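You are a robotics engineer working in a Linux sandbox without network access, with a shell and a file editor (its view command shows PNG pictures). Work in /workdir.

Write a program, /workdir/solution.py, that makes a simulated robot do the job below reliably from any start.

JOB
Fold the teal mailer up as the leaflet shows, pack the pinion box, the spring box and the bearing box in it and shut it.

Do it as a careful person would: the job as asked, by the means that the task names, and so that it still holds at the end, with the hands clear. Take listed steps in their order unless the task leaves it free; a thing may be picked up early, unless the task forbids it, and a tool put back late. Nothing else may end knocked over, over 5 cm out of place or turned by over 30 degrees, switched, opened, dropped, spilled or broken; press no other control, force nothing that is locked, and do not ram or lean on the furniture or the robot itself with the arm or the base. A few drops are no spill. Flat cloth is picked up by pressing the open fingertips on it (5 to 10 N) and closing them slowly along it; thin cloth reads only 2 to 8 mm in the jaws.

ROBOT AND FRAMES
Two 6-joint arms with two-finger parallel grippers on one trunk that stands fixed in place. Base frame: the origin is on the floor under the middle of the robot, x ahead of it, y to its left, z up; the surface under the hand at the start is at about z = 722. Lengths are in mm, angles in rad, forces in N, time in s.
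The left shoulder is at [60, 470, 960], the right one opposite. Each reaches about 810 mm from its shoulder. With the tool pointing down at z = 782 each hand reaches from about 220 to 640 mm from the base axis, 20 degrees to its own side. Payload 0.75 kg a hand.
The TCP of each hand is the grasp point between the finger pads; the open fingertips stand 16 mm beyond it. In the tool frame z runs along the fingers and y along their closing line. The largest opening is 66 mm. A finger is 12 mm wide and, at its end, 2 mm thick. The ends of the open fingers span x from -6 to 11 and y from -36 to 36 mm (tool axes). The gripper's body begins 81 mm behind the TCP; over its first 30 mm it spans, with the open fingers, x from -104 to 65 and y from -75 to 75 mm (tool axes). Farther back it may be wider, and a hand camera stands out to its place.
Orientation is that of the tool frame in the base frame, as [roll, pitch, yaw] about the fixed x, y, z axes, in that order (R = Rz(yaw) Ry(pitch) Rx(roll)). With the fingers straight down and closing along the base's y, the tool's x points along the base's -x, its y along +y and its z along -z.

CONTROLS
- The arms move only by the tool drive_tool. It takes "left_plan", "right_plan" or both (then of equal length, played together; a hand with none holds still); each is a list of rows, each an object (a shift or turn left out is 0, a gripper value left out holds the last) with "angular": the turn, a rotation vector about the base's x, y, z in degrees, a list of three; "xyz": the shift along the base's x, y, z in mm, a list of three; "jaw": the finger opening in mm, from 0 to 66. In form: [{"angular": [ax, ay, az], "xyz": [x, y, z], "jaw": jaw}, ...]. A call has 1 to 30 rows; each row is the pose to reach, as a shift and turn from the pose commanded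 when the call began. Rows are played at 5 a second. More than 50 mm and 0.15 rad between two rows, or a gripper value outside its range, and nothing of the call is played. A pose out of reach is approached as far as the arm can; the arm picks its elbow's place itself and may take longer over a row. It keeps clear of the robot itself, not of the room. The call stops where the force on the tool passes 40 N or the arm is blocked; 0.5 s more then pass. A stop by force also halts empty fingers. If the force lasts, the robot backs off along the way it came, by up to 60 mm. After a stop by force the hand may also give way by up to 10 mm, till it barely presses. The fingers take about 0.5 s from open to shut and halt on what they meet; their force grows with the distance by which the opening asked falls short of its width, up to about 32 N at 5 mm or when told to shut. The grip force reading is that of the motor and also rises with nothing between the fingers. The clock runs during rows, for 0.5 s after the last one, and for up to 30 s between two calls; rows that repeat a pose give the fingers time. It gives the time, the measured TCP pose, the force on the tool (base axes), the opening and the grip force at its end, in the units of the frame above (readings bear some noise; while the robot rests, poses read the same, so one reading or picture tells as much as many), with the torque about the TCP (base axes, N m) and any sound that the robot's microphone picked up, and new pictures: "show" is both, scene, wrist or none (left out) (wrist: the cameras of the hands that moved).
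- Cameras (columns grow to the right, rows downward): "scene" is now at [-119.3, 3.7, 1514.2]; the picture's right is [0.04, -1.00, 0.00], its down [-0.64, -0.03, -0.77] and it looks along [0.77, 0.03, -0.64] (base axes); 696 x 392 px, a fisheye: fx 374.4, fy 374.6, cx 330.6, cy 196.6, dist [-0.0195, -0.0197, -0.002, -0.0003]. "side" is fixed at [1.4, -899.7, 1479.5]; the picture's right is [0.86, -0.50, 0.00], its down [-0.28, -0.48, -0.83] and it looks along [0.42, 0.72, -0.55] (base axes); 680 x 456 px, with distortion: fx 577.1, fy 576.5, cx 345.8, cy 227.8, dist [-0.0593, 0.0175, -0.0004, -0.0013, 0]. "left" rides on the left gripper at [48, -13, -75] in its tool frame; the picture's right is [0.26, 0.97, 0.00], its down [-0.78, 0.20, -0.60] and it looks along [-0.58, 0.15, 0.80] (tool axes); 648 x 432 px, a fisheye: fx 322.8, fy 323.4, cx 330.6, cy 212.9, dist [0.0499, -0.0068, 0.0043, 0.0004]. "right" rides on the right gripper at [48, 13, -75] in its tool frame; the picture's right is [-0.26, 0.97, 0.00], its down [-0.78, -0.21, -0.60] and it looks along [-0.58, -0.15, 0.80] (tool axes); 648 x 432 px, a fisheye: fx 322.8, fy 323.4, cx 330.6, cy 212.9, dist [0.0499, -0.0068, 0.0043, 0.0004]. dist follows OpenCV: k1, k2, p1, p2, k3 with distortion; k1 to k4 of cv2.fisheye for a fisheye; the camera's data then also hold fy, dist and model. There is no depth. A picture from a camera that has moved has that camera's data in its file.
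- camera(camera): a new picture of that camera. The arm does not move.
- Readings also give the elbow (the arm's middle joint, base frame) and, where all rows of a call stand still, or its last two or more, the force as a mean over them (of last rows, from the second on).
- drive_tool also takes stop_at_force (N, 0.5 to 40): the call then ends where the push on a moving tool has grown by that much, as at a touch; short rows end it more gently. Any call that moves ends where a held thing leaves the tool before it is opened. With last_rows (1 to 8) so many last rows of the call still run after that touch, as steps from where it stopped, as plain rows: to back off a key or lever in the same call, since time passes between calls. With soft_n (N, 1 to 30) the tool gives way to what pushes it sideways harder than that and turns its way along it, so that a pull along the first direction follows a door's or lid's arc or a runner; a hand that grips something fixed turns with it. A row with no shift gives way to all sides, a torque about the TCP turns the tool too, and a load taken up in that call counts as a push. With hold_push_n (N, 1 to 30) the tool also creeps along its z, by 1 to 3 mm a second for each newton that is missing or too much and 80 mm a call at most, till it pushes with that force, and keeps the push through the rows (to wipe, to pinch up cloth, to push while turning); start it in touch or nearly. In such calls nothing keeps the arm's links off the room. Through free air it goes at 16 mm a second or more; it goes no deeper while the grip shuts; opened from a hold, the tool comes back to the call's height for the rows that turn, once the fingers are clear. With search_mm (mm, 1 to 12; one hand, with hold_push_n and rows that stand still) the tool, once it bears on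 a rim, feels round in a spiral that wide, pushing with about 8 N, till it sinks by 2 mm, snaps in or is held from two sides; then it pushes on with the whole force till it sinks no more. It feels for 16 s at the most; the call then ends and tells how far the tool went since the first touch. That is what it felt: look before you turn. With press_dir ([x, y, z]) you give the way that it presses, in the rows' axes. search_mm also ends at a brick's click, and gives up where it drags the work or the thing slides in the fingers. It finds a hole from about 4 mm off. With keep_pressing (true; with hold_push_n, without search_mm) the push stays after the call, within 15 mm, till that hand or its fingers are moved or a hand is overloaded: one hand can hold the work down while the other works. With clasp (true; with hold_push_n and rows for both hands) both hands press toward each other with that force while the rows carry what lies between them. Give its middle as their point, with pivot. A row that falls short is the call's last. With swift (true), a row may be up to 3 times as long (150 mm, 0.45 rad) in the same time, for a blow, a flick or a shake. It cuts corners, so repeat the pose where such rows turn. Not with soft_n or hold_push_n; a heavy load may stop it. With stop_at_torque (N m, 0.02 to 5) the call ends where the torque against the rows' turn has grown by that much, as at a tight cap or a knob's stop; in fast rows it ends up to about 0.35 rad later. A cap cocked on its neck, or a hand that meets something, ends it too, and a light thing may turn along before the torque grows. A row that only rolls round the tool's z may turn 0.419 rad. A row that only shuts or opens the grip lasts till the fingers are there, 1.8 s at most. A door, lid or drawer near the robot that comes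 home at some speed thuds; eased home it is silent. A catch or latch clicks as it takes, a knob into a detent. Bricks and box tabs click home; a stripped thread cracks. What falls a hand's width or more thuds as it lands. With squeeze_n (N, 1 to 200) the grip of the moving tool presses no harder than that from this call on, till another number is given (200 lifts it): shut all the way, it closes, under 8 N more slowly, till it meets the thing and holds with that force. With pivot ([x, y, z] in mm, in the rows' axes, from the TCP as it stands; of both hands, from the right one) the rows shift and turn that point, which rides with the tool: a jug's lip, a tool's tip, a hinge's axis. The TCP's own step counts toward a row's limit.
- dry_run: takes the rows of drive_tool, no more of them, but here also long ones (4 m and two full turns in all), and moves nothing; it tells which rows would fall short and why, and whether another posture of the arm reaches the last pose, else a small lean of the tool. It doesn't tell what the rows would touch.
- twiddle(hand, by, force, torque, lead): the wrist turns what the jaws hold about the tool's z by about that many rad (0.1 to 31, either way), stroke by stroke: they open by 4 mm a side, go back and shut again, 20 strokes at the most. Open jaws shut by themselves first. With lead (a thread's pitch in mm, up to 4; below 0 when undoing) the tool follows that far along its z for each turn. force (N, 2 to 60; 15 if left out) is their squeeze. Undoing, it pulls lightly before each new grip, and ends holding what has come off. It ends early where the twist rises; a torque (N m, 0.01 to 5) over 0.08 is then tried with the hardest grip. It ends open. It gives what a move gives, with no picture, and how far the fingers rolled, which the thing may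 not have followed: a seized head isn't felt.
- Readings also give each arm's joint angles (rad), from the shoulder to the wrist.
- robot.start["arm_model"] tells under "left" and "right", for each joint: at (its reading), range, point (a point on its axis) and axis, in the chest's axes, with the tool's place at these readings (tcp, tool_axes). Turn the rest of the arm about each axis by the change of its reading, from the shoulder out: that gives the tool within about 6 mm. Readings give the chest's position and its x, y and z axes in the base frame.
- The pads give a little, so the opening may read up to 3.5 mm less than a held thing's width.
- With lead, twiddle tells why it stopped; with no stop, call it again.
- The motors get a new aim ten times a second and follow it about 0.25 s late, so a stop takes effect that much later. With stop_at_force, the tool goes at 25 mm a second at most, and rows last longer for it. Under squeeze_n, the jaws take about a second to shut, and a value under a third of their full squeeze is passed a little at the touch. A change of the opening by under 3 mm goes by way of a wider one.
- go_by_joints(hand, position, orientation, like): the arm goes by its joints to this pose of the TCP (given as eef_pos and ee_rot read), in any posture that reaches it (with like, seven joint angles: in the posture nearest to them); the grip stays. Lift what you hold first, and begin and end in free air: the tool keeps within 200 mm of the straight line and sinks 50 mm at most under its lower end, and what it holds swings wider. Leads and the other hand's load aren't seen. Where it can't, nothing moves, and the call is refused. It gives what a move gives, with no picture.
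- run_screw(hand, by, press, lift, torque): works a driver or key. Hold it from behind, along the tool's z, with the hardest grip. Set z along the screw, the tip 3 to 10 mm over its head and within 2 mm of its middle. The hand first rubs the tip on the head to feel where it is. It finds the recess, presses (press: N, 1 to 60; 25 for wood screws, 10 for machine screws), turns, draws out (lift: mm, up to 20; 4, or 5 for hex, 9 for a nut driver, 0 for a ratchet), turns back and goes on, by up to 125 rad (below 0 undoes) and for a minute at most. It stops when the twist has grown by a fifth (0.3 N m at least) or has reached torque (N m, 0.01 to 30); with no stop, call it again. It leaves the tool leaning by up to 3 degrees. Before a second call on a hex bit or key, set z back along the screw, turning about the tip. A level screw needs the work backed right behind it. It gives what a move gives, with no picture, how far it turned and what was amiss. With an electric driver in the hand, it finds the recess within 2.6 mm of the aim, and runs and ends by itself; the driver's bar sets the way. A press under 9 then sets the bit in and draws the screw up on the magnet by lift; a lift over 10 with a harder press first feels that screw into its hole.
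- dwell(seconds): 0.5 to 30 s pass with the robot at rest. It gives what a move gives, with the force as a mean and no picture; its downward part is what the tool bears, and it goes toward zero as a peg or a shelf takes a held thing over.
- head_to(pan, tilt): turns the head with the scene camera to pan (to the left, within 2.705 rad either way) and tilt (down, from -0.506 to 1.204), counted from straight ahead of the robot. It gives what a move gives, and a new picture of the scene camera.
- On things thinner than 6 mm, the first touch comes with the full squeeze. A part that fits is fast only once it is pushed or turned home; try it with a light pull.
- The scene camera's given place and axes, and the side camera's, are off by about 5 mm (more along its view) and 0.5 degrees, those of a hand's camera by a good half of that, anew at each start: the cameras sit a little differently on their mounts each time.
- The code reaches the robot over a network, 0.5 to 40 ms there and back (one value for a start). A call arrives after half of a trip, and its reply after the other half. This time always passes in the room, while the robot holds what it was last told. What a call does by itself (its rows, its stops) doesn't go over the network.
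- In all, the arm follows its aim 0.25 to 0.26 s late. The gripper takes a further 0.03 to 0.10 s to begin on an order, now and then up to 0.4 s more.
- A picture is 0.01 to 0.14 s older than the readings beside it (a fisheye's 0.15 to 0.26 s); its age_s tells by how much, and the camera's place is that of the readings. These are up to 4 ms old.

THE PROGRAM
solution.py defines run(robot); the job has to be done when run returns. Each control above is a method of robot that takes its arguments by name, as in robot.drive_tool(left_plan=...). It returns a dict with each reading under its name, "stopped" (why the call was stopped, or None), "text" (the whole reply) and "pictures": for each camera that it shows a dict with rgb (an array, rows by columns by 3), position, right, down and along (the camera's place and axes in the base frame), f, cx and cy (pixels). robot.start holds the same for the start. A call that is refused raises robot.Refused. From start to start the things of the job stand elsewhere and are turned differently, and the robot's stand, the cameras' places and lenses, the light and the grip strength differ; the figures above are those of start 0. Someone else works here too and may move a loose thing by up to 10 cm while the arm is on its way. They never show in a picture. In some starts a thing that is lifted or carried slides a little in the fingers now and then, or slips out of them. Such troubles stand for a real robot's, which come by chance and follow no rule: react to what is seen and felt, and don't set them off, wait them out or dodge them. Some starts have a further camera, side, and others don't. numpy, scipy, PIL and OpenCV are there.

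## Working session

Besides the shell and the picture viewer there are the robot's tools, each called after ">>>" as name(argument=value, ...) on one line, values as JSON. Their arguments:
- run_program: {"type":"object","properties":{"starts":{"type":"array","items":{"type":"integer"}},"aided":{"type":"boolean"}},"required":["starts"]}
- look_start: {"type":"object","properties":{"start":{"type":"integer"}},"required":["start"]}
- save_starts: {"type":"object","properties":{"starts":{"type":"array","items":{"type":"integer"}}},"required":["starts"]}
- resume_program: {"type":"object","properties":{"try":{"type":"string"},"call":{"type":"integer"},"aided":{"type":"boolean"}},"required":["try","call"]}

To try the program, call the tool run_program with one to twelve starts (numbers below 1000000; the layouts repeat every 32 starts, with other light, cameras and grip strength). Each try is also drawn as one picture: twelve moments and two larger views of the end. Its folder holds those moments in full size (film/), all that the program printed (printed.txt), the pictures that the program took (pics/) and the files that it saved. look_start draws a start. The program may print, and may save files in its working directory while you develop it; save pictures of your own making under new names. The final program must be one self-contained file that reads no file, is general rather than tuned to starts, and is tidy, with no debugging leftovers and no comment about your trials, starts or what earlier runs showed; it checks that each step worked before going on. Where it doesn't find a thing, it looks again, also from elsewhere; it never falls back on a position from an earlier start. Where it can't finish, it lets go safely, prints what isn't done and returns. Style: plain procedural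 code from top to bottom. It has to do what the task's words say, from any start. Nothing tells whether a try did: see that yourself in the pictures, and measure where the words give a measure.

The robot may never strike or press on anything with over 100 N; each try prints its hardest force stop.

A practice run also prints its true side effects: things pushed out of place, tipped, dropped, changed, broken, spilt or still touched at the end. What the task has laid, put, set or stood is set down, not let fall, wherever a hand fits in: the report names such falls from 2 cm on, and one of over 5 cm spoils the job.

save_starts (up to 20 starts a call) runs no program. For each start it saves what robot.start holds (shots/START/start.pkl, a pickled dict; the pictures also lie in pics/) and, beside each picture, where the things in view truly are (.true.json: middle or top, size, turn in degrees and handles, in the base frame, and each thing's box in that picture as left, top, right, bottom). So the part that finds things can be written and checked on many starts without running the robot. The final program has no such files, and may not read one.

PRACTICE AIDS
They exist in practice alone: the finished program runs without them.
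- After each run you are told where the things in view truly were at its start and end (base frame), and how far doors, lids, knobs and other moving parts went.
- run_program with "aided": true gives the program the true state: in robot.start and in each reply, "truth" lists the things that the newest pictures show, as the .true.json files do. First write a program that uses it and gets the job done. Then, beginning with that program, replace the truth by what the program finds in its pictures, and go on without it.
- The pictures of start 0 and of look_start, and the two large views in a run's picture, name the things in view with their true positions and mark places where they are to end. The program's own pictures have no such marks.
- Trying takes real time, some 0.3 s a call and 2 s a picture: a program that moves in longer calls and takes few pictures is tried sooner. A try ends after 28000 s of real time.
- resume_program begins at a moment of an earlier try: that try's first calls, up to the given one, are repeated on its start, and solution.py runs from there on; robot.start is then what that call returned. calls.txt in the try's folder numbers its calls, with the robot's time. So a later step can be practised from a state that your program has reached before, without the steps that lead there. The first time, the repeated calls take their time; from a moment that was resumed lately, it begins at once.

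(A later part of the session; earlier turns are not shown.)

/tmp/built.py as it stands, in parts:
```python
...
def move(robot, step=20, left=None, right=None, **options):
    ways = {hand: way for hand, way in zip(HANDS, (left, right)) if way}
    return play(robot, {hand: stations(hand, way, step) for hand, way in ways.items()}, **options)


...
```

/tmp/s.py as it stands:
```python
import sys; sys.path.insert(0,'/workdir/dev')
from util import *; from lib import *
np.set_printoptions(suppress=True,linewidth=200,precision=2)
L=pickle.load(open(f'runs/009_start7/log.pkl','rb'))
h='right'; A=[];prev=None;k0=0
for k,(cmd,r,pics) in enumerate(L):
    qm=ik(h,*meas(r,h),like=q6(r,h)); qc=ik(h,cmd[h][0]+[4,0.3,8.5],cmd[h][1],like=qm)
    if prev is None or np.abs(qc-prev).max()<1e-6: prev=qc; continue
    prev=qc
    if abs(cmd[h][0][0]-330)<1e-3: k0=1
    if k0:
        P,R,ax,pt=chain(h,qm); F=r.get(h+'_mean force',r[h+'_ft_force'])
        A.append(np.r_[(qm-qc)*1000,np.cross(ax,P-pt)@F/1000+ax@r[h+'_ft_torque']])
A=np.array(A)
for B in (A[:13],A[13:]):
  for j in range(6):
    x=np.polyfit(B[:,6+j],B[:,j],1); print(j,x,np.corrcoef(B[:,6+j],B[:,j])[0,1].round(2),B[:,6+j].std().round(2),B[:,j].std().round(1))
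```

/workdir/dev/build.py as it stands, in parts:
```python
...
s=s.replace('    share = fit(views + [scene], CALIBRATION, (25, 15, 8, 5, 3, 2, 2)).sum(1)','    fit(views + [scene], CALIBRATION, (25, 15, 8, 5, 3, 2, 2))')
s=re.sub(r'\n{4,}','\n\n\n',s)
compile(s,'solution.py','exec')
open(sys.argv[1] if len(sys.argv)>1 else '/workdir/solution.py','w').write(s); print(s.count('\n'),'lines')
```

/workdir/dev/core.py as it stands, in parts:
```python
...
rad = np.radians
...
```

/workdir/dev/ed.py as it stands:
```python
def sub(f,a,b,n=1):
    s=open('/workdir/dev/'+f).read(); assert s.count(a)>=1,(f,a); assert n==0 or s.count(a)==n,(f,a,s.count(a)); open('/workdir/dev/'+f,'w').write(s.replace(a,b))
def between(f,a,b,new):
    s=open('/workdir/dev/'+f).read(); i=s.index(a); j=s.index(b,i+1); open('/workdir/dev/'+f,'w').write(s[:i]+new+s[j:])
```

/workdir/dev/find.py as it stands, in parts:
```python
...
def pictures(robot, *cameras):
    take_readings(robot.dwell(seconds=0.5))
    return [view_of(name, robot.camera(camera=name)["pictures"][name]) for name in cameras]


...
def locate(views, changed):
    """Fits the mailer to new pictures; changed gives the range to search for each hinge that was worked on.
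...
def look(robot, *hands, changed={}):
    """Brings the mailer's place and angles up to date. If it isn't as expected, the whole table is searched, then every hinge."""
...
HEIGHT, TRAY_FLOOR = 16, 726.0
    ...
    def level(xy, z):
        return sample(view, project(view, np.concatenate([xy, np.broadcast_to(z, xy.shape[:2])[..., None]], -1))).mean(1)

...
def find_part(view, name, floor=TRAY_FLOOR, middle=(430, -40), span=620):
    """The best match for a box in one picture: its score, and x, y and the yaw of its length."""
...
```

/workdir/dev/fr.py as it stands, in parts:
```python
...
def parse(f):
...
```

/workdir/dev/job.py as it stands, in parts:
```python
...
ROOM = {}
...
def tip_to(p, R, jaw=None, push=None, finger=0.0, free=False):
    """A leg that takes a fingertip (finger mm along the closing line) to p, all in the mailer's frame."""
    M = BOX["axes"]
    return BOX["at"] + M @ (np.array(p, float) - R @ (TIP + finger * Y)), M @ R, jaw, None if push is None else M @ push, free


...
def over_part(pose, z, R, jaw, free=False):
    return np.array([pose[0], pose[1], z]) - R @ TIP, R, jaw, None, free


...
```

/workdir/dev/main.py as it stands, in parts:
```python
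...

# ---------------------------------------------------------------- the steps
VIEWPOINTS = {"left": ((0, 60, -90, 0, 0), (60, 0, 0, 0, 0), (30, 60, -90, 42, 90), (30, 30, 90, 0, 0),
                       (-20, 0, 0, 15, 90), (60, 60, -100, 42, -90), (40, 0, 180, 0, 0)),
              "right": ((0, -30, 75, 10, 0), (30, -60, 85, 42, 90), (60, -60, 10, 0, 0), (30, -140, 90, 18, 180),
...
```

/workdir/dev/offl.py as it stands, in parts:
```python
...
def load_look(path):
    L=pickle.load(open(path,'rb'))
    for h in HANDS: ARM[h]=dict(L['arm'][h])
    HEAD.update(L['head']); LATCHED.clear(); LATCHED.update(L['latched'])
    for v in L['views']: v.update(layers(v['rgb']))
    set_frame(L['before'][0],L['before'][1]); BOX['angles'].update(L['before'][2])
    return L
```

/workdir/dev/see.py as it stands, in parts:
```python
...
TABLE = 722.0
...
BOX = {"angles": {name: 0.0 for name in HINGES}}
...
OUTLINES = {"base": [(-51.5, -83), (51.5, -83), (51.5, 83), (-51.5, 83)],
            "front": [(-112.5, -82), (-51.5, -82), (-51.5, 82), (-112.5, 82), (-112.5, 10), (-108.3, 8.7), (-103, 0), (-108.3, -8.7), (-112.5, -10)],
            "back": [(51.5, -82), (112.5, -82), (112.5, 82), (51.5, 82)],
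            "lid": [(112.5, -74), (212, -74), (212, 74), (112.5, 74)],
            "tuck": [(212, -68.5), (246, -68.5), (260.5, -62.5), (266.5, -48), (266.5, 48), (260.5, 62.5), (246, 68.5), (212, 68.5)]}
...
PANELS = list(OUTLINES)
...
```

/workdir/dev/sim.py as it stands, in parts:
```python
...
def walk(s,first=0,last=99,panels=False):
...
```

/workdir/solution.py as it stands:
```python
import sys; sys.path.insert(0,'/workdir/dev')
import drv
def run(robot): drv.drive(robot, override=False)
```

```bash
cd /workdir; python3 dev/build.py; sed -n '/^def axes_from/,/^# -* moving about the mailer/p' solution.py
```

```text
1462 lines
def axes_from(along, closing):
    return np.column_stack([np.cross(closing, along), closing, along])


TABLE = 722.0
TIP = np.array([2.0, 0, 16])
BOX = {"angles": {name: 0.0 for name in HINGES}}
HEAD = {"shift": np.zeros(6)}
EAR = [(54.3, 80), (110.3, 80), (109, 103.5), (95, 129), (54.3, 129)]
OUTLINES = {"base": [(-51.5, -83), (51.5, -83), (51.5, 83), (-51.5, 83)],
            "front": [(-112.5, -82), (-51.5, -82), (-51.5, 82), (-112.5, 82), (-112.5, 10), (-108.3, 8.7), (-103, 0), (-108.3, -8.7), (-112.5, -10)],
            "back": [(51.5, -82), (112.5, -82), (112.5, 82), (51.5, 82)],
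            "lid": [(112.5, -74), (212, -74), (212, 74), (112.5, 74)],
            "tuck": [(212, -68.5), (246, -68.5), (260.5, -62.5), (266.5, -48), (266.5, 48), (260.5, 62.5), (246, 68.5), (212, 68.5)]}
for side, s in SIDES.items():
    for part, corners in (("back ear", EAR), ("front ear", [(-x, y) for x, y in EAR[::-1]]),
                          ("wing", [(114.5, 74), (204.5, 74), (187, 125.5), (157, 125.5), (145, 117.5), (130, 104.5), (119, 90), (114.5, 77)]),
                          ("outer", [(-52.8, 83.3), (52.8, 83.3), (52.8, 144.5), (-52.8, 144.5)]),
                          ("top", [(-52.8, 144.5), (52.8, 144.5), (52.8, 151.5), (-52.8, 151.5)]),
                          ("inner", [(-49.3, 151.5), (49.3, 151.5), (46, 211), (-46, 211)])):
        OUTLINES[side + " " + part] = [(x, s * y) for x, y in corners[::s]]
PANELS = list(OUTLINES)


def lineage(name):
    return [name] + (lineage(HINGES[name][0]) if name in HINGES else [])


def chart_blank():
    """A map of the flat blank by panel, and points along the panels' edges."""
    chart, points = np.full((600, 600), 255, np.uint8), []
    for index, name in enumerate(PANELS):
        cv2.fillPoly(chart, [np.int32((np.array(OUTLINES[name]) + 300) * 16)], index, shift=4)
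    for index, name in enumerate(PANELS):
        corners = np.array(OUTLINES[name], float)
        for a, b in zip(corners, np.roll(corners, -1, 0)):
            length = np.linalg.norm(b - a)
            out = np.array([b[1] - a[1], a[0] - b[0]]) / length
            for p in (a + (b - a) * t / length for t in np.arange(2.5, length - 2.4, 4)):
                beyond = chart[tuple(np.int32(np.round(p + 2 * out + 300))[::-1])]
                hinged = beyond < 255 and (lineage(name)[1:2] == [PANELS[beyond]] or lineage(PANELS[beyond])[1:2] == [name])
                if abs(p[0]) > 13 or abs(p[1]) < 200:
                    points.append([*p, *out, index, not hinged])
    return chart, np.array(points)


CHART, EDGES = chart_blank()
CARRIES = {hinge: np.array([hinge in lineage(name) for name in PANELS]) for hinge in HINGES}


def set_frame(at, yaw):
    BOX.update(at=np.array([at[0], at[1], TABLE], float), yaw=float(yaw), axes=rot_z(rad(yaw)))


def placed_panels():
    frames = [panel_frame(name, BOX["angles"]) for name in PANELS]
    return np.array([BOX["axes"] @ R for R, _ in frames]), np.array([BOX["at"] + BOX["axes"] @ t for _, t in frames])


# ---------------------------------------------------------------- pictures
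def layers(rgb):
    """The smoothed colours; where the robot hides the view; and votes for (teal) and against the mailer."""
    colour = cv2.GaussianBlur(rgb.astype(np.float32), (0, 0), 0.8)
    dark = (colour.max(-1) < 95) & (np.ptp(colour, axis=-1) < 0.25 * colour.max(-1) + 6)
    hidden = dark & (cv2.dilate(cv2.erode(np.uint8(dark), np.ones((5, 5))), np.ones((9, 9))) > 0)
    votes = np.where(hidden, 0, np.where(teal_of(colour) > 0.2, 1, -1))
    return dict(colour=colour, hidden=np.float32(hidden), votes=np.float32(votes))


def view_of(name, picture):
    """A picture with its camera's place; a hand's camera is tied to that hand's joints."""
    left, _, right = np.linalg.svd(np.column_stack([picture[k] for k in ("right", "down", "along")]))
    view = dict(picture, name=name, at=np.array(picture["position"], float), axes=left @ right, wobble=np.zeros(6),
                **layers(picture["rgb"]))
    if name in ARM:
        P, R = ARM[name]["pose"]
        view.update(joints=ARM[name]["read"], at=R.T @ (view["at"] - P), axes=R.T @ view["axes"])
    return view


def camera_pose(view):
    at, axes = view["at"], view["axes"]
    if view["name"] in ARM:
        arm = ARM[view["name"]]
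        P, R = chain(view["name"], view["joints"] + arm["offset"])[:2]
        turn = R @ rotmat(arm["mount"][3:])
        at, axes = P + R @ TIP + turn @ (at + arm["mount"][:3] - TIP), turn @ axes
    else:
        at, axes = at + HEAD["shift"][:3], rotmat(HEAD["shift"][3:]) @ axes
    return at + view["wobble"][:3], rotmat(view["wobble"][3:]) @ axes


def project(view, points, pose=None):
    at, axes = pose or camera_pose(view)
    p = (points - at) @ axes
    flat = np.hypot(p[..., 0], p[..., 1]) + 1e-9
    angle = np.arctan2(flat, p[..., 2])
    bent = angle * np.polyval([*view["dist"][::-1], 1], np.minimum(angle, 1.4) ** 2) / flat
    return np.stack([view["cx"] + view["f"] * bent * p[..., 0], view["cy"] + view["fy"] * bent * p[..., 1]], -1)


def sample(view, pixels, layer="colour"):
    return cv2.remap(view[layer], pixels.astype(np.float32), None, cv2.INTER_LINEAR)


def teal_of(colour):
    """Near 0.6 on the mailer, below 0 on wood and on the card's cut edges."""
    return (np.minimum(colour[..., 1], 1.1 * colour[..., 2]) - colour[..., 0]) / (colour.max(-1) + 20)


def first_hit(eye, points, turns, shifts):
    """How far along the rays from the eye to the points they first meet the mailer (1 at the point)."""
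    origin, ray = np.einsum("pji,pj->pi", turns, eye - shifts), np.einsum("pji,nj->pni", turns, points - eye)
    share = (1.5 - origin[:, 2:]) / np.where(np.abs(ray[..., 2]) < 1e-6, 1e-6, ray[..., 2])
    cell = np.clip(origin[:, None, :2] + share[..., None] * ray[..., :2] + 300.5, 0, 599).astype(int)
    inside = (CHART[cell[..., 1], cell[..., 0]] == np.arange(len(PANELS))[:, None]) & (share > 0)
    return np.where(inside, share, np.inf)


def visible_edges(view, wanted=None):
    """The points where teal should end in this picture: outlines, and cut edges that show their brown core."""
    (eye, axes), (turns, shifts) = camera_pose(view), placed_panels()
    edges = EDGES if wanted is None else EDGES[wanted[EDGES[:, 4].astype(int)]]
    panel, rows = edges[:, 4].astype(int), np.arange(len(edges))
    R, t = turns[panel], shifts[panel]
    facing = np.einsum("ni,ni->n", R[:, :, 2], eye - t) > 1.5
    points = np.einsum("nij,nj->ni", R, np.c_[edges[:, :2], 3.0 * facing]) + t
    out = np.einsum("nij,nj->ni", R[:, :, :2], edges[:, 2:4])
    distance = np.linalg.norm(eye - points, axis=1)
    toward = (eye - points) / distance[:, None]
    across = np.cross(np.cross(R[:, :, 2], out), toward)
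    across *= (np.sign((across * out).sum(1)) / np.maximum(np.linalg.norm(across, axis=1), 1e-6))[:, None]
    hits = first_hit(eye, points - 1.0 * out, turns, shifts)
    hits[panel, rows] = np.inf
    clear = hits.min(0) > 1 - 3 / distance
    outline = np.isinf(first_hit(eye, points + across * (2 + distance / 150)[:, None], turns, shifts).min(0))
    core = (edges[:, 5] > 0) & ((out * toward).sum(1) * 3 * view["f"] / distance > 2)
    broad = (across * out).sum(1) * 40 * view["f"] / distance > 4
    pixels = project(view, points, (eye, axes))
    keep = clear & broad & (outline | core) & (pixels > 4).all(1) & (pixels < np.array(view["rgb"].shape[1::-1]) - 5).all(1)
    points, pixels, across, along = points[keep], pixels[keep], across[keep], np.cross(R[:, :, 2], out)[keep]
    slopes = np.stack([project(view, points + step, (eye, axes)) - pixels for step in np.eye(3) * 0.1], -1) / 0.1
    tangent = np.einsum("nij,nj->ni", slopes, along)
    normal = tangent[:, ::-1] * [1, -1] / np.linalg.norm(tangent, axis=1)[:, None]
    gain = np.einsum("ni,nij->nj", normal, slopes)
    sign = np.sign((gain * across).sum(1))[:, None]
    return points, panel[keep], pixels, normal * sign, gain * sign


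def find_edges(view, pixels, normal, reach):
    """Looks along each normal, reach pixels either way: the offset of the edge, and 1 if found, -1 if not, 0 if hidden."""
    half = int(reach.max() * 2) + 1
    steps = np.arange(-half - 5, half + 6) / 2
    line = pixels[:, None] + normal[:, None] * steps[:, None]
    colour, hidden, offsets = sample(view, line), sample(view, line, "hidden") > 0.5, steps[5:-5]
    teal, level = teal_of(colour), colour @ np.float32([-1, 0.5, 0.5])
    drop = (level[:, :-4] - level[:, 4:])[:, 3:-3]
    outer = np.minimum(teal[:, 8:-2], teal[:, 10:])
    valid = ((teal[:, :-10] > 0.2) & (outer < np.minimum(0.2, teal[:, :-10] - 0.25)) & ~hidden[:, 10:] & (drop > 8)
             & (np.abs(offsets) <= reach[:, None]) & (drop >= (level[:, :-4] - level[:, 4:])[:, 2:-4]) & (drop > (level[:, :-4] - level[:, 4:])[:, 4:-2]))
    best = np.where(valid, np.sqrt(np.abs(drop)) * (1 - 0.6 * np.abs(offsets) / reach[:, None]), 0).argmax(1)
    rows = np.arange(len(best))
    a, b, c = [(level[:, :-4] - level[:, 4:])[rows, best + k] for k in (2, 3, 4)]
    offset = offsets[best] + 0.25 * (a - c) / np.minimum(a - 2 * b + c, -1e-3)
    covered = hidden[:, half + 5 - 4] | hidden[:, half + 5 + 5]
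    return offset, np.where(valid.any(1), 1, np.where(covered, 0, -1))


def twists_of(view, key):
    """For each number of a parameter, how it moves the mailer as this camera sees it (shift, turn about the origin)."""
    spin = lambda axes, at: np.c_[np.cross(at, axes), axes]
    rigid = lambda axes, at: -np.r_[np.c_[axes, 0 * axes], spin(axes, at)]
    eye = camera_pose(view)[0]
    if key == "place":
        return np.r_[np.eye(6)[:2], spin(Z[None], BOX["at"]) * rad(1)]
    if key in HINGES:
        parent, out, distance = HINGES[key]
        R, t = panel_frame(parent, BOX["angles"])
        return spin((BOX["axes"] @ R @ np.cross(out, Z))[None], BOX["at"] + BOX["axes"] @ (R @ (out * distance + 1.5 * Z) + t)) * rad(1)
    if key == id(view) or key == view["name"] == "scene":
        return rigid(np.eye(3), eye)
    if key in ((view["name"], "offset"), (view["name"], "mount")):
        P, R, axes, points = chain(view["name"], view["joints"] + ARM[view["name"]]["offset"])
        return rigid(R.T, P + R @ TIP) if key[1] == "mount" else -spin(axes, points)


def adjust(views, key, change):
    if key == "place":
        set_frame(BOX["at"][:2] + change[:2], BOX["yaw"] + change[2])
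    elif key in HINGES:
        BOX["angles"][key] += change[0]
    elif key == "scene":
        HEAD["shift"] = HEAD["shift"] + change
    elif isinstance(key, tuple):
        ARM[key[0]][key[1]] = ARM[key[0]][key[1]] + change
    else:
        next(view for view in views if id(view) == key)["wobble"] += change


def fit(views, spreads, reaches=(10, 6, 4, 2.5, 2), wanted=None):
    """Moves the parameters (key: how far each may well be off) till the model's edges lie on those seen.
    Gives for each panel how many of its edge points were found and how many were missed."""
    spreads = {**spreads, **{id(view): [0.6] * 3 + [0.0015] * 3 for view in views}}
    prior = 1 / np.concatenate([np.ravel(s) for s in spreads.values()]) ** 2
    ends, total = np.cumsum([np.size(s) for s in spreads.values()]), np.zeros(len(prior))
    for reach in reaches:
        blocks = []
        for view in views:
            points, panel, pixels, normal, gain = visible_edges(view, wanted)
            if not len(points):
                continue
            scale = np.linalg.norm(gain, axis=1)
            offset, state = find_edges(view, pixels, normal, np.clip(reach * scale, 1.5, 45))
            lever, columns = np.c_[gain, np.cross(points, gain)], []
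            for key, spread in spreads.items():
                twists = twists_of(view, key)
                column = np.zeros((len(points), np.size(spread))) if twists is None else lever @ twists.T
                columns.append(column * CARRIES[key][panel, None] if key in HINGES else column)
            blocks.append((np.hstack(columns), offset, state, np.hypot(0.5, 0.5 * scale), np.hypot(0.6, 0.3 * reach * scale), panel))
        if not blocks:
            return np.zeros((2, len(PANELS)))
        slopes, offset, state, noise, limit, panel = [np.concatenate(part) for part in zip(*blocks)]
        change = np.zeros(len(prior))
        for widen in (3, 2, 1.4, 1, 1, 1):
            weight = (state > 0) / (1 + ((offset - slopes @ change) / (widen * limit)) ** 2) ** 2 / (2 * noise) ** 2
            change = np.linalg.solve((slopes.T * weight) @ slopes + np.diag(prior), (slopes.T * weight) @ offset - prior * total)
        total += change
        for key, part in zip(spreads, np.split(change, ends[:-1])):
            adjust(views, key, part)
    found = (state > 0) & (np.abs(offset - slopes @ change) < 2.2 * noise)
    return np.array([np.bincount(panel[chosen], minlength=len(PANELS)) for chosen in (found, ~found & (state != 0))])


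def from_above(view, height, middle, size, cell, layer="colour"):
    """The picture laid on a level plane: columns along x, rows along y."""
    steps = (np.arange(size) - size // 2) * cell
    x, y = np.meshgrid(middle[0] + steps, middle[1] + steps)
    return sample(view, project(view, np.stack([x, y, np.full_like(x, height)], -1)), layer)


def search_mailer(view, yaws, cell=4.0):
    """Slides the model's shadow, as cast from the camera, over the teal in the picture."""
    middle, eye = np.array([420.0, 120.0]), camera_pose(view)[0]
    votes = from_above(view, TABLE, middle, 261, cell, "votes") - 0.2 * from_above(view, TABLE, middle, 261, cell, "hidden")
    for _ in range(2):
        at, results = BOX["at"][:2], []
        for yaw in yaws:
            set_frame(at, yaw)
            shadow = np.zeros((171, 171), np.uint8)
            for name, R, t in zip(PANELS, *placed_panels()):
                ray = np.c_[OUTLINES[name], np.full(len(OUTLINES[name]), 1.5)] @ R.T + t - eye
                corners = eye[:2] + ray[:, :2] * (TABLE - eye[2]) / ray[:, 2:]
                cv2.fillPoly(shadow, [np.int32(((corners - at) / cell + 85) * 16)], 1, shift=4)
            _, score, _, spot = cv2.minMaxLoc(cv2.matchTemplate(votes, shadow.astype(np.float32), cv2.TM_CCORR))
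            results.append((score, score / shadow.sum(), yaw, spot))
        _, share, yaw, spot = max(results)
        set_frame(middle + (np.array(spot) + 85 - 130) * cell, yaw)
        yaws = yaw + np.arange(-4, 5, 2)
    return share


def find_fingers(views):
    """How far a hand's camera sits off its given place, from the outline of the open fingertips in its pictures."""
    view, pose = dict(views[0], colour=np.mean([v["colour"].max(-1) for v in views], 0)), (views[0]["at"], views[0]["axes"])
    ends = [(x, s * 33, 16.5, 0, 0, 1) for s in (1, -1) for x in np.linspace(0.3, 6.3, 8)]
    flanks = [(-1.7 - 0.26 * d, s * (33 + 0.06 * d), 16 - d, -1, 0, 0.26) for s in (1, -1) for d in np.linspace(2, 26, 8)]
    points, out = np.split(np.array(ends + flanks), 2, axis=1)
    pixels = project(view, points, pose)
    normal = (project(view, points + 0.1 * np.cross(out, Y), pose) - pixels)[:, ::-1] * [1, -1]
    normal *= (np.sign(((project(view, points + 0.1 * out, pose) - pixels) * normal).sum(1)) / np.linalg.norm(normal, axis=1))[:, None]
    shift, grid = np.zeros(3), np.mgrid[-7:8, -7:8, -7:8].reshape(3, -1).T
    for step, width in ((1.7, 3), (0.5, 1.5), (0.12, 1.2)):
        trials = shift + grid * step
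        pixels = project(view, points - trials[:, None], pose)
        contrast = sample(view, pixels + width * normal) - sample(view, pixels - width * normal)
        shift = trials[np.sqrt(np.maximum(contrast, 0)).mean(1).argmax()]
    return shift


# ---------------------------------------------------------------- looking
CALIBRATION = {"place": [10, 10, 3], "scene": [5] * 3 + [0.009] * 3}
for hand in HANDS:
    CALIBRATION.update({(hand, "offset"): [0.01] * 3 + [0.02] * 2 + [0.05], (hand, "mount"): [0.3] * 3 + [0.004] * 3})
LATCHED, PACKED = set(), set()


def pictures(robot, *cameras):
    take_readings(robot.dwell(seconds=0.5))
    return [view_of(name, robot.camera(camera=name)["pictures"][name]) for name in cameras]


def support(view, reach=4):
    """How well a picture bears out the model: its edges, and the teal that it covers (in cm2) less all else."""
    points, _, pixels, normal, gain = visible_edges(view)
    if not len(points):
        return 0.0
    limit = np.clip(reach * np.linalg.norm(gain, axis=1), 1.5, 45)
    offset, state = find_edges(view, pixels, normal, limit)
    shadow, pose = np.zeros(view["votes"].shape, np.uint8), camera_pose(view)
    for index, (R, t) in enumerate(zip(*placed_panels())):
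        rim = EDGES[EDGES[:, 4] == index, :2] @ R[:, :2].T + 1.5 * R[:, 2] + t
        cv2.fillPoly(shadow, [np.int32(project(view, rim, pose) * 16)], 1, shift=4)
    covered = view["votes"][shadow > 0].sum() * (np.linalg.norm(pose[0] - BOX["at"] - 60 * Z) / view["f"] / 10) ** 2
    return np.where(state > 0, 1 - np.minimum(1, (offset / limit) ** 2), 0.3 * state).sum() + covered


def locate(views, changed):
    """Fits the mailer to new pictures; changed gives the range to search for each hinge that was worked on.
    Gives the share of the model's edge points that were found."""
    steady = ~np.any([np.zeros(len(PANELS), bool)] + [CARRIES[name] for name in changed], axis=0)
    loose = {name: [3] for name in HINGES if name not in LATCHED}
    fit(views, {"place": [10, 10, 5]}, (14, 8, 5), steady)
    for name in changed:
        grids = {name: np.arange(changed[name][0], changed[name][1] + 1, 2.5 if name in ("back", "lid") else 5.0)}
        if name == "lid" and "tuck" in changed:
            grids["tuck"] = np.arange(*changed["tuck"], 12.0)
        scores = []
        for angles in itertools.product(*grids.values()):
            BOX["angles"].update(zip(grids, angles))
            scores.append((sum(support(view) for view in views), angles))
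        BOX["angles"].update(zip(grids, max(scores)[1]))
        loose[name] = [6]
    found, missed = fit(views, {"place": [4, 4, 2], **loose}, (6, 4, 2.5, 2)).sum(1)
    return found / max(found + missed, 60)


def look(robot, *hands, changed={}):
    """Brings the mailer's place and angles up to date. If it isn't as expected, the whole table is searched, then every hinge."""
    before = BOX["at"], BOX["yaw"], dict(BOX["angles"])
    for attempt in range(3):
        views = pictures(robot, "scene", *hands)
        if attempt:
            BOX["angles"].update(before[2])
            search_mailer(views[0], before[1] + np.arange(-60, 61, 6))
        if attempt == 2:
            changed = {name: (-45, 105) for name in HINGES if name not in LATCHED}
        share = locate(views, changed)
        if share > 0.5:
            return
        robot.dwell(seconds=3)
    raise Trouble("the mailer is not to be made out")


# ---------------------------------------------------------------- the small boxes
SIZES = {"pinion box": (62, 44), "spring box": (56, 40), "bearing box": (50, 36)}
HEIGHT, TRAY_FLOOR = 16, 726.0


def tint(colour, name):
    """Two maps: high on the red, yellow or purple of the box of that name, and high on white."""
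    red, green, blue = np.moveaxis(colour, -1, 0)
    level = {"pinion box": red - np.maximum(green, blue) - np.abs(green - blue), "spring box": np.minimum(red, green) - blue,
             "bearing box": 1.4 * (np.minimum(1.5 * red, blue) - green)}[name]
    return np.dstack([np.maximum(level / (colour.max(-1) + 20), 0), colour.min(-1) / 255])


def part_match(view, name, top, poses):
    """For each x, y, yaw: how far the box's coloured faces and the white band on its top stand out."""
    half, eye = np.array(SIZES[name]) / 2, camera_pose(view)[0]
    along, across = np.linspace(-1, 1, 7) * (half[0] - 3), np.linspace(-1, 1, 5) * (half[1] - 3)
    face = [(u, v * half[1]) for u in along for v in (0.85, 0.4, -0.1)]
    band = [(u, v * half[1]) for u in along for v in (-0.4, -0.8)]
    rim = np.array([(u, s * half[1], 0, s) for u in along for s in (1, -1)] + [(s * half[0], v, s, 0) for v in across for s in (1, -1)])
    c, s = np.cos(rad(poses[:, 2])), np.sin(rad(poses[:, 2]))
    turn = np.stack([np.c_[c, s], np.c_[-s, c]], 1)
    edge, out = poses[:, None, :2] + rim[:, :2] @ turn, rim[:, 2:] @ turn
    near = ((eye[:2] - edge) * out).sum(-1) > 0

    def level(xy, z):
        return sample(view, project(view, np.concatenate([xy, np.broadcast_to(z, xy.shape[:2])[..., None]], -1))).mean(1)

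    face, band = [level(poses[:, None, :2] + np.array(points) @ turn, top) for points in (face, band)]
    within, around = level(edge - 1.5 * out, top - 0.8 * HEIGHT * near), level(edge + 2.5 * out, top - HEIGHT * near)
    colour = 0.5 * face[:, 0] + 0.7 * within[:, 0] - around[:, 0] - 0.2 * band[:, 0]
    return colour + np.minimum(0.5 * (band[:, 1] - around[:, 1]), colour)


def find_part(view, name, floor=TRAY_FLOOR, middle=(430, -40), span=620):
    """The best match for a box in one picture: its score, and x, y and the yaw of its length."""
    view, top, size = dict(view, colour=tint(view["colour"], name)), floor + HEIGHT, int(span / 3)
    plan = from_above(view, top, middle, size, 3.0)[..., 0]
    spots, results = cv2.GaussianBlur(plan, (0, 0), 4) - cv2.GaussianBlur(plan, (0, 0), 12), []
    for _ in range(3):
        spot = cv2.minMaxLoc(spots)[3]
        cv2.circle(spots, spot, 14, -1, -1)
        pose = np.r_[np.array(middle) + (np.array(spot) - size // 2) * 3.0, 0]
        for step, turn, count in ((4, 15, 12), (1.4, 4, 4), (0.4, 1.2, 4)):
            poses = pose + np.mgrid[-4:5, -4:5, -count:count + 1].reshape(3, -1).T * [step, step, turn]
            scores = part_match(view, name, top, poses)
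            pose = poses[scores.argmax()]
        results.append((scores.max(), pose))
    return max(results, key=lambda result: result[0])


# ---------------------------------------------------------------- moving about the mailer
```

```bash
cd /workdir; python3 - <<'E'
import ast,re
s=open('solution.py').read(); t=ast.parse(s)
names=[n.name for n in t.body if isinstance(n,(ast.FunctionDef,ast.ClassDef))]+[x.id for n in t.body if isinstance(n,ast.Assign) for tg in n.targets for x in ast.walk(tg) if isinstance(x,ast.Name)]
for n in names:
    if len(re.findall(r'\b%s\b'%n,s))<2: print('unused',n)
for f in ast.walk(t):
    if isinstance(f,ast.FunctionDef):
        st={x.id for x in ast.walk(f) if isinstance(x,ast.Name) and isinstance(x.ctx,ast.Store)}|{a.arg for a in f.args.args}
        ld={x.id for x in ast.walk(f) if isinstance(x,ast.Name) and isinstance(x.ctx,ast.Load)}
        if st-ld-{'_'}: print(f.name,st-ld-{'_'})
print(max(len(l) for l in s.split('\n')), sum(len(l)>140 for l in s.split('\n')))
print([l for l in s.split('\n') if 'print' in l or '#' in l and '-----' not in l])
E
grep -n "__mul__\|596" solution.py; grep -n "axes_from" dev/*.py
```

```text
unused axes_from
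unused run
lay_in {'pose'}
154 6
['LAG = np.array([4.5, 12.5, 7.0, 2.5, 2.5, 6.0]) * 1e-3      # rad that friction holds a joint back', 'GIVE = np.array([5.0, 4.3, 4.0, 15.0, 5.0, 50.0]) * 1e-6    # rad per N mm', '# Its frame: x toward the lid, y to the left of that, the origin on the table under the middle of the base.', '            print("Trying again:", trouble)', '            print("While letting go:", trouble)', '            print("Trouble with %s: %s" % (what, trouble))', '            print("Not done:", "; ".join(what for what, *_ in STEPS[index:]))', '    print("The mailer is folded, packed and shut.")']
92:    load = lambda at: np.cross(at - points, [0, 0, -1e-6]).__mul__(axes).sum(1)
1304:    ROOM["far"] = max(596, max((BOX["axes"] @ [*corner, 0])[0] for name in PANELS for corner in OUTLINES[name]) + BOX["at"][0])
dev/dv.py:63:    return T(h,R@np.array([*p,1.5])+t,R@axes_from(-o,-Z if flip else Z),jaw,push,free)
dev/model.py:24:def axes_from(along, closing):
```

```bash
cd /workdir; python3 - <<'E'
import sys; sys.path.insert(0,'dev')
from ed import *
sub('model.py','''

def axes_from(along, closing):
    return np.column_stack([np.cross(closing, along), closing, along])
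''','')
sub('core.py','load = lambda at: np.cross(at - points, [0, 0, -1e-6]).__mul__(axes).sum(1)','load = lambda at: (np.cross(at - points, [0, 0, -1e-6]) * axes).sum(1)')
sub('main.py','''    ROOM["far"] = max(596, max((BOX["axes"] @ [*corner, 0])[0] for name in PANELS for corner in OUTLINES[name]) + BOX["at"][0])''',
'''    blank_end = BOX["at"][0] + max((BOX["axes"] @ [*corner, 0])[0] for name in PANELS for corner in OUTLINES[name])
    ROOM["far"] = max(WORK_AREA_END, blank_end)''')
sub('main.py','''# ---------------------------------------------------------------- the steps
''','''# ---------------------------------------------------------------- the steps
WORK_AREA_END = 596     # the mailer is kept nearer than this, unless it already lies farther out
''')
sub('build.py',"s=re.sub(r'\\n{4,}'","""s=s.replace('''    score, pose = find_part(pictures(robot, "right")[0], name, TABLE + floor''','''    score, _ = find_part(pictures(robot, "right")[0], name, TABLE + floor''')\ns=re.sub(r'\\n{4,}'""")
E
python3 dev/build.py; awk 'length>135{print FILENAME":"FNR": "$0}' dev/core.py dev/model.py dev/see.py dev/find.py dev/job.py dev/main.py
```

```text
1460 lines
dev/see.py:10:             "front": [(-112.5, -82), (-51.5, -82), (-51.5, 82), (-112.5, 82), (-112.5, 10), (-108.3, 8.7), (-103, 0), (-108.3, -8.7), (-112.5, -10)],
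dev/see.py:16:                           ("wing", [(114.5, 74), (204.5, 74), (187, 125.5), (157, 125.5), (145, 117.5), (130, 104.5), (119, 90), (114.5, 77)]),
dev/see.py:159:              & (np.abs(offsets) <= reach[:, None]) & (drop >= (level[:, :-4] - level[:, 4:])[:, 2:-4]) & (drop > (level[:, :-4] - level[:, 4:])[:, 4:-2]))
dev/see.py:178:         return spin((BOX["axes"] @ R @ np.cross(out, Z))[None], BOX["at"] + BOX["axes"] @ (R @ (out * distance + 1.5 * Z) + t)) * rad(1)
dev/find.py:91:     rim = np.array([(u, s * half[1], 0, s) for u in along for s in (1, -1)] + [(s * half[0], v, s, 0) for v in across for s in (1, -1)])
dev/job.py:94:         move(robot, step=20, **{hand: [tip_to(p + 6 * Z, R), tip_to(p + 15 * Z - 60 * R[:, 2], R), tip_to(p + 70 * Z - 80 * R[:, 2], R)]})
dev/job.py:237:     look(robot, "left", "right", changed={"back": (10, 105), "left back ear": (-45, 20), "right back ear": (-45, 5), "right wing": (-30, 5)})
dev/job.py:480:     move(robot, step=40, left=[tip_to([-10, 170, 170], orient(-90, 0, 0), 66, free=True), tip_to([-10, 190, 75], orient(-90, 15, 0), 66, free=True)])
dev/job.py:516:         legs = [by_tuck(max(42, lid - 3), min(tuck + 26, 84), -3, 62, 2)] + [by_both(max(angle, lid - 3), *rest) for angle, *rest in corner]
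dev/job.py:629:     move(robot, step=20, right=[(P + 30 * Z, now, 0, None, False), over_part(pose, TRAY_FLOOR + 75, R, 0), over_part(pose, TRAY_FLOOR + 14, R, 0)])
```

```bash
cd /workdir; python3 - <<'E'
import sys; sys.path.insert(0,'dev')
from ed import *
sub('see.py','(-112.5, 82), (-112.5, 10), (-108.3','(-112.5, 82),\n                      (-112.5, 10), (-108.3')
sub('see.py','(157, 125.5), (145, 117.5), (130','(157, 125.5), (145, 117.5),\n                                    (130')
sub('see.py','''    drop = (level[:, :-4] - level[:, 4:])[:, 3:-3]
''','''    fall = level[:, :-4] - level[:, 4:]
    drop = fall[:, 3:-3]
''')
sub('see.py','(drop >= (level[:, :-4] - level[:, 4:])[:, 2:-4]) & (drop > (level[:, :-4] - level[:, 4:])[:, 4:-2]))','(drop >= fall[:, 2:-4]) & (drop > fall[:, 4:-2]))')
sub('see.py','[(level[:, :-4] - level[:, 4:])[rows, best + k]','[fall[rows, best + k]')
sub('see.py','''        return spin((BOX["axes"] @ R @ np.cross(out, Z))[None], BOX["at"] + BOX["axes"] @ (R @ (out * distance + 1.5 * Z) + t)) * rad(1)''',
'''        on_axis = BOX["at"] + BOX["axes"] @ (R @ (out * distance + 1.5 * Z) + t)
        return spin((BOX["axes"] @ R @ np.cross(out, Z))[None], on_axis) * rad(1)''')
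sub('find.py','for s in (1, -1)] + [(s * half[0]','for s in (1, -1)]\n                   + [(s * half[0]')
sub('job.py','''        move(robot, step=20, **{hand: [tip_to(p + 6 * Z, R), tip_to(p + 15 * Z - 60 * R[:, 2], R), tip_to(p + 70 * Z - 80 * R[:, 2], R)]})''',
'''        move(robot, step=20, **{hand: [tip_to(p + up * Z - back * R[:, 2], R) for up, back in ((6, 0), (15, 60), (70, 80))]})''')
sub('job.py','''    look(robot, "left", "right", changed={"back": (10, 105), "left back ear": (-45, 20), "right''','''    look(robot, "left", "right",\n         changed={"back": (10, 105), "left back ear": (-45, 20), "right''')
sub('job.py','66, free=True), tip_to([-10, 190, 75]','66, free=True),\n                               tip_to([-10, 190, 75]')
sub('job.py','-3, 62, 2)] + [by_both','-3, 62, 2)]\n        legs += [by_both')
sub('job.py','''    move(robot, step=20, right=[(P + 30 * Z, now, 0, None, False), over_part(pose, TRAY_FLOOR + 75, R, 0), over_part(pose, TRAY_FLOOR + 14, R, 0)])''',
'''    move(robot, step=20, right=[(P + 30 * Z, now, 0, None, False)] + [over_part(pose, TRAY_FLOOR + z, R, 0) for z in (75, 14)])''')
E
python3 dev/build.py; cp solution.py old/built_087.py; timeout 300 python3 dev/sim.py "[16]" 0 99 | tail -4; cat dev/offl.py; python3 -c "import solution"
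```

```text
1468 lines
16 [7, 5] 2 lift_by_ear.l.deck=12 
  6 raise_flap.l.shirt=-17 
  14 turn_round.l.deck=14
"""views from saved pictures of a run without state, using the calibration of another run of the same start"""
import sys,pickle,json; sys.path.insert(0,'/workdir/dev')
import drv
from main import *
from PIL import Image
np.set_printoptions(suppress=True,precision=1,linewidth=200)
def load_view(path,ref):
    name=path.split('_')[-1]; pic=json.load(open(path+'.json')); pic['rgb']=np.array(Image.open(path+'.png').convert('RGB'))
    if name in HANDS:
        l,_,r=np.linalg.svd(np.column_stack([pic[k] for k in("right","down","along")])); R=l@r@ref['axes'].T; P=np.array(pic['position'])-R@ref['at']
        ARM[name]['pose']=(P,R); ARM[name]['read']=solve(name,P,R)
    return view_of(name,pic)
def load_look(path):
    L=pickle.load(open(path,'rb'))
    for h in HANDS: ARM[h]=dict(L['arm'][h])
    HEAD.update(L['head']); LATCHED.clear(); LATCHED.update(L['latched'])
    for v in L['views']: v.update(layers(v['rgb']))
    set_frame(L['before'][0],L['before'][1]); BOX['angles'].update(L['before'][2])
    return L
```

```bash
cd /workdir; cat > /tmp/chk.py <<'E'
import sys; sys.path.insert(0,'/workdir/dev')
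from offl import *
for f in ('086_start27/look222','086_start27/look171','086_start3/look552'):
    L=load_look('runs/%s.pkl'%f); s=locate(L['views'],L['changed'])
    print(f,'%.2f'%s,BOX['at'],L['after'][0],{k:(round(BOX['angles'][k]),round(L['after'][2][k])) for k in L['changed']})
E
python3 /tmp/chk.py; ls runs/086_start27/pics | grep -E "^(22[0-9])" 
```

```text
086_start27/look222 0.82 [393.4 108.2 722. ] [393.4 108.2 722. ] {'front': (111, 111), 'left front ear': (-9, -9), 'right front ear': (-23, -23)}
086_start27/look171 0.92 [331.6  90.2 722. ] [331.6  90.2 722. ] {'back': (92, 92), 'left back ear': (-30, -30), 'right back ear': (-30, -30), 'right wing': (-9, -9)}
086_start3/look552 0.71 [382.3 102.5 722. ] [382.3 102.5 722. ] {'lid': (88, 88), 'tuck': (84, 84)}
220_scene.json
220_scene.png
221_left.json
221_left.png
224_scene.json
224_scene.png
225_right.json
225_right.png
```

>>> run_program(starts=[101,102,104,106,107,108,109,110,111,113,115,117])

```text
start 101: the program ran to its end; ended at 1052 s after 584 calls; force stops 0; side effects: none; picture: runs/087_start101/film.png
truly, at the start (base frame, mm): teal mailer middle [353.0, 192.0, 723.0], turned -103.0 degrees; pinion box middle [360.0, -139.0, 734.0], turned -85.0 degrees; teal mailer inside top [357.0, 191.0, 725.0], turned -103.0 degrees; spring box middle [440.0, -132.0, 734.0], turned -85.0 degrees; bearing box middle [517.0, -125.0, 734.0], turned -85.0 degrees; teal mailer back wall middle [433.0, 174.0, 723.0], turned to -0.0 degrees (shut 90.0, open 0.0); teal mailer front wall middle [274.0, 211.0, 723.0], turned to 0.0 degrees (shut 90.0, open 0.0); teal mailer left outer wall middle [379.0, 303.0, 723.0], turned to -0.0 degrees (shut 90.0, open 0.0); teal mailer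 right outer wall middle [327.0, 81.0, 723.0], turned to -0.0 degrees (shut 90.0, open 0.0); teal mailer left back ear middle [455.0, 274.0, 723.0], turned to 0.0 degrees (shut 90.0, open 0.0); teal mailer right back ear middle [408.0, 74.0, 723.0], turned to 0.0 degrees (shut 90.0, open 0.0); teal mailer left front ear middle [298.0, 311.0, 723.0], turned to -0.0 degrees (shut 90.0, open 0.0); teal mailer right front ear middle [251.0, 111.0, 723.0], turned to -0.0 degrees (shut 90.0, open 0.0); teal mailer left wall top middle [387.0, 336.0, 723.0], turned to -0.0 degrees (shut 90.0, open 0.0); order tray middle [440.0, -132.0, 728.0], turned -85.0 degrees; teal mailer right wall top middle [319.0, 48.0, 723.0], turned to -0.0 degrees (shut 90.0, open 0.0)
truly, at the end (base frame, mm): teal mailer middle [378.0, 106.0, 723.0], turned -89.0 degrees; pinion box middle [384.0, 107.0, 733.0], turned -178.0 degrees; teal mailer inside top [382.0, 106.0, 725.0], turned -89.0 degrees; spring box middle [385.0, 106.0, 749.0], turned -179.0 degrees; bearing box middle [386.0, 106.0, 765.0], turned -179.0 degrees; teal mailer left wall top middle [377.0, 186.0, 784.0], turned to 92.9 degrees (shut 90.0, open 0.0); teal mailer left outer wall middle [377.0, 189.0, 754.0], turned to 89.6 degrees (shut 90.0, open 0.0); teal mailer left lid wing middle [378.0, 176.0, 760.0], turned to 94.2 degrees (shut 90.0, open 0.0); teal mailer left front ear middle [347.0, 185.0, 753.0], turned to 89.4 degrees (shut 90.0, open 0.0); teal mailer left inner wall middle [377.0, 182.0, 754.0], turned to 86.4 degrees (shut 90.0, open 0.0); green club t-shirt middle [417.0, -343.0, 748.0], its own corners (two of the hem, then the upper outer ends) [[524.0, -395.0, 724.0], [429.0, -300.0, 724.0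], [426.0, -331.0, 728.0], [461.0, -432.0, 723.0]], the middle of its top edge [351.0, -328.0, 726.0], 22% lying open; teal mailer left back ear middle [405.0, 186.0, 752.0], turned to 89.5 degrees (shut 90.0, open 0.0); teal mailer lid middle [378.0, 106.0, 782.0], turned to 91.1 degrees (shut 90.0, open 0.0); order tray middle [440.0, -132.0, 728.0], turned -85.0 degrees; teal mailer front wall middle [326.0, 105.0, 754.0], turned to 89.1 degrees (shut 90.0, open 0.0); teal mailer tuck flap middle [329.0, 105.0, 753.0], turned to 88.4 degrees (shut 90.0, open 0.0)
truly, parts that move: teal mailer back wall turns from 90 (shut) to 0 (open) degrees: -0 at the start, -0.3 to 157.7 on the way, 91.3 at the end; teal mailer front wall turns from 90 (shut) to 0 (open) degrees: 0 at the start, 0 to 161.1 on the way, 89.1 at the end; teal mailer left outer wall turns from 90 (shut) to 0 (open) degrees: -0 at the start, -0.2 to 90.4 on the way, 89.6 at the end; teal mailer right outer wall turns from 90 (shut) to 0 (open) degrees: -0 at the start, -0.2 to 90.4 on the way, 89.6 at the end; teal mailer left back ear turns from 90 (shut) to 0 (open) degrees: 0 at the start, -62.3 to 143.8 on the way, 89.5 at the end; teal mailer right back ear turns from 90 (shut) to 0 (open) degrees: 0 at the start, -66.8 to 150.3 on the way, 89.5 at the end; teal mailer left front ear turns from 90 (shut) to 0 (open) degrees: -0 at the start, -77.5 to 148 on the way, 89.4 at the end; teal mailer right front ear turns from 90 (shut) to 0 (open) degrees: -0 at the start, -77.5 to 151.2 on the way, 89.4 at the end
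The mailer is folded, packed and shut.

start 102: the program ran to its end; ended at 1032 s after 554 calls; force stops 0; side effects: none; picture: runs/087_start102/film.png
truly, at the start (base frame, mm): teal mailer middle [323.0, 208.0, 723.0], turned -80.0 degrees; pinion box middle [333.0, -97.0, 734.0], turned -88.0 degrees; teal mailer inside top [327.0, 209.0, 725.0], turned -80.0 degrees; spring box middle [413.0, -95.0, 734.0], turned -88.0 degrees; bearing box middle [491.0, -93.0, 734.0], turned -88.0 degrees; teal mailer back wall middle [404.0, 222.0, 723.0], turned to -0.0 degrees (shut 90.0, open 0.0); teal mailer lid middle [483.0, 235.0, 723.0], turned to -0.0 degrees (shut 90.0, open 0.0); teal mailer left back ear middle [385.0, 323.0, 723.0], turned to 0.0 degrees (shut 90.0, open 0.0); teal mailer left lid wing middle [467.0, 328.0, 723.0], turned to 0.0 degrees (shut 90.0, open 0.0); teal mailer right back ear middle [419.0, 121.0, 723.0], turned to 0.0 degrees (shut 90.0, open 0.0); teal mailer right lid wing middle [499.0, 142.0, 723.0], turned to 0.0 degrees (shut 90.0, open 0.0); teal mailer tuck flap middle [558.0, 248.0, 723.0], turned to -0.0 degrees (shut 90.0, open 0.0); teal mailer left outer wall middle [304.0, 321.0, 723.0], turned to -0.0 degrees (shut 90.0, open 0.0); teal mailer right outer wall middle [342.0, 96.0, 723.0], turned to -0.0 degrees (shut 90.0, open 0.0); order tray middle [413.0, -95.0, 728.0], turned -88.0 degrees; teal mailer left wall top middle [298.0, 354.0, 723.0], turned to -0.0 degrees (shut 90.0, open 0.0)
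truly, at the end (base frame, mm): teal mailer middle [388.0, 103.0, 723.0], turned -88.0 degrees; pinion box middle [395.0, 103.0, 733.0], turned -177.0 degrees; teal mailer inside top [392.0, 103.0, 725.0], turned -88.0 degrees; spring box middle [395.0, 107.0, 749.0], turned -178.0 degrees; bearing box middle [396.0, 104.0, 765.0], turned -178.0 degrees; teal mailer left wall top middle [385.0, 183.0, 784.0], turned to 93.9 degrees (shut 90.0, open 0.0); green club t-shirt middle [367.0, -294.0, 748.0], its own corners (two of the hem, then the upper outer ends) [[473.0, -345.0, 724.0], [379.0, -250.0, 724.0], [376.0, -281.0, 728.0], [411.0, -383.0, 723.0]], the middle of its top edge [301.0, -278.0, 726.0], 22% lying open; teal mailer left outer wall middle [385.0, 186.0, 754.0], turned to 89.6 degrees (shut 90.0, open 0.0); teal mailer left front ear middle [355.0, 182.0, 753.0], turned to 89.4 degrees (shut 90.0, open 0.0); teal mailer left lid wing middle [386.0, 173.0, 760.0], turned to 95.3 degrees (shut 90.0, open 0.0); teal mailer left inner wall middle [385.0, 179.0, 754.0], turned to 85.4 degrees (shut 90.0, open 0.0); teal mailer left back ear middle [413.0, 184.0, 752.0], turned to 89.5 degrees (shut 90.0, open 0.0); teal mailer lid middle [388.0, 103.0, 782.0], turned to 91.1 degrees (shut 90.0, open 0.0); teal mailer front wall middle [336.0, 101.0, 754.0], turned to 89.1 degrees (shut 90.0, open 0.0); teal mailer tuck flap middle [339.0, 101.0, 753.0], turned to 88.5 degrees (shut 90.0, open 0.0); order tray middle [413.0, -95.0, 728.0], turned -88.0 degrees
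truly, parts that move: teal mailer back wall turns from 90 (shut) to 0 (open) degrees: -0 at the start, -0.2 to 157.9 on the way, 91.3 at the end; teal mailer lid turns from 90 (shut) to 0 (open) degrees: -0 at the start, -20 to 91.4 on the way, 91.1 at the end; teal mailer left back ear turns from 90 (shut) to 0 (open) degrees: 0 at the start, -63.3 to 143.3 on the way, 89.5 at the end; teal mailer left lid wing turns from 90 (shut) to 0 (open) degrees: 0 at the start, 0 to 162.2 on the way, 95.3 at the end; teal mailer right back ear turns from 90 (shut) to 0 (open) degrees: 0 at the start, -67.6 to 150.1 on the way, 89.5 at the end; teal mailer right lid wing turns from 90 (shut) to 0 (open) degrees: 0 at the start, -22.7 to 160.1 on the way, 91.2 at the end; teal mailer tuck flap turns from 90 (shut) to 0 (open) degrees: -0 at the start, -0 to 129.8 on the way, 88.5 at the end; teal mailer left outer wall turns from 90 (shut) to 0 (open) degrees: -0 at the start, -0.2 to 90.8 on the way, 89.6 at the end
The mailer is folded, packed and shut.

start 104: the program ran to its end; ended at 983 s after 534 calls; force stops 0; side effects: none; picture: runs/087_start104/film.png
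truly, at the start (base frame, mm): teal mailer middle [358.0, 141.0, 723.0], turned -82.0 degrees; pinion box middle [353.0, -134.0, 734.0], turned -89.0 degrees; teal mailer inside top [362.0, 142.0, 725.0], turned -82.0 degrees; spring box middle [433.0, -132.0, 734.0], turned -89.0 degrees; bearing box middle [511.0, -130.0, 734.0], turned -89.0 degrees; teal mailer back wall middle [440.0, 153.0, 723.0], turned to -0.0 degrees (shut 90.0, open 0.0); order tray middle [433.0, -132.0, 728.0], turned -89.0 degrees; teal mailer left outer wall middle [342.0, 254.0, 723.0], turned to -0.0 degrees (shut 90.0, open 0.0); teal mailer left back ear middle [424.0, 254.0, 723.0], turned to 0.0 degrees (shut 90.0, open 0.0); teal mailer right inner wall middle [384.0, -38.0, 723.0], turned to -0.0 degrees (shut 90.0, open 0.0); teal mailer front wall middle [278.0, 130.0, 723.0], turned to 0.0 degrees (shut 90.0, open 0.0); teal mailer right back ear middle [453.0, 51.0, 723.0], turned to 0.0 degrees (shut 90.0, open 0.0); teal mailer right outer wall middle [374.0, 28.0, 723.0], turned to -0.0 degrees (shut 90.0, open 0.0); teal mailer right wall top middle [379.0, -5.0, 723.0], turned to -0.0 degrees (shut 90.0, open 0.0); teal mailer lid middle [519.0, 164.0, 723.0], turned to -0.0 degrees (shut 90.0, open 0.0); teal mailer left wall top middle [338.0, 288.0, 723.0], turned to -0.0 degrees (shut 90.0, open 0.0)
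truly, at the end (base frame, mm): teal mailer middle [383.0, 104.0, 723.0], turned -89.0 degrees; pinion box middle [392.0, 105.0, 733.0], turned -179.0 degrees; teal mailer inside top [387.0, 105.0, 725.0], turned -89.0 degrees; spring box middle [394.0, 105.0, 749.0], turned -179.0 degrees; bearing box middle [392.0, 105.0, 765.0], turned -179.0 degrees; teal mailer left wall top middle [382.0, 185.0, 784.0], turned to 93.1 degrees (shut 90.0, open 0.0); teal mailer left outer wall middle [382.0, 188.0, 754.0], turned to 89.6 degrees (shut 90.0, open 0.0); teal mailer left lid wing middle [383.0, 175.0, 760.0], turned to 92.7 degrees (shut 90.0, open 0.0); teal mailer left front ear middle [353.0, 184.0, 753.0], turned to 89.4 degrees (shut 90.0, open 0.0); teal mailer left inner wall middle [382.0, 181.0, 754.0], turned to 86.2 degrees (shut 90.0, open 0.0); teal mailer left back ear middle [410.0, 185.0, 752.0], turned to 89.5 degrees (shut 90.0, open 0.0); green club t-shirt middle [417.0, -344.0, 748.0], its own corners (two of the hem, then the upper outer ends) [[523.0, -395.0, 724.0], [429.0, -300.0, 724.0], [426.0, -331.0, 728.0], [461.0, -433.0, 723.0]], the middle of its top edge [351.0, -328.0, 726.0], 22% lying open; teal mailer lid middle [384.0, 104.0, 782.0], turned to 91.2 degrees (shut 90.0, open 0.0); teal mailer front wall middle [331.0, 104.0, 754.0], turned to 89.0 degrees (shut 90.0, open 0.0); teal mailer tuck flap middle [334.0, 104.0, 753.0], turned to 88.4 degrees (shut 90.0, open 0.0); order tray middle [437.0, -130.0, 728.0], turned -89.0 degrees
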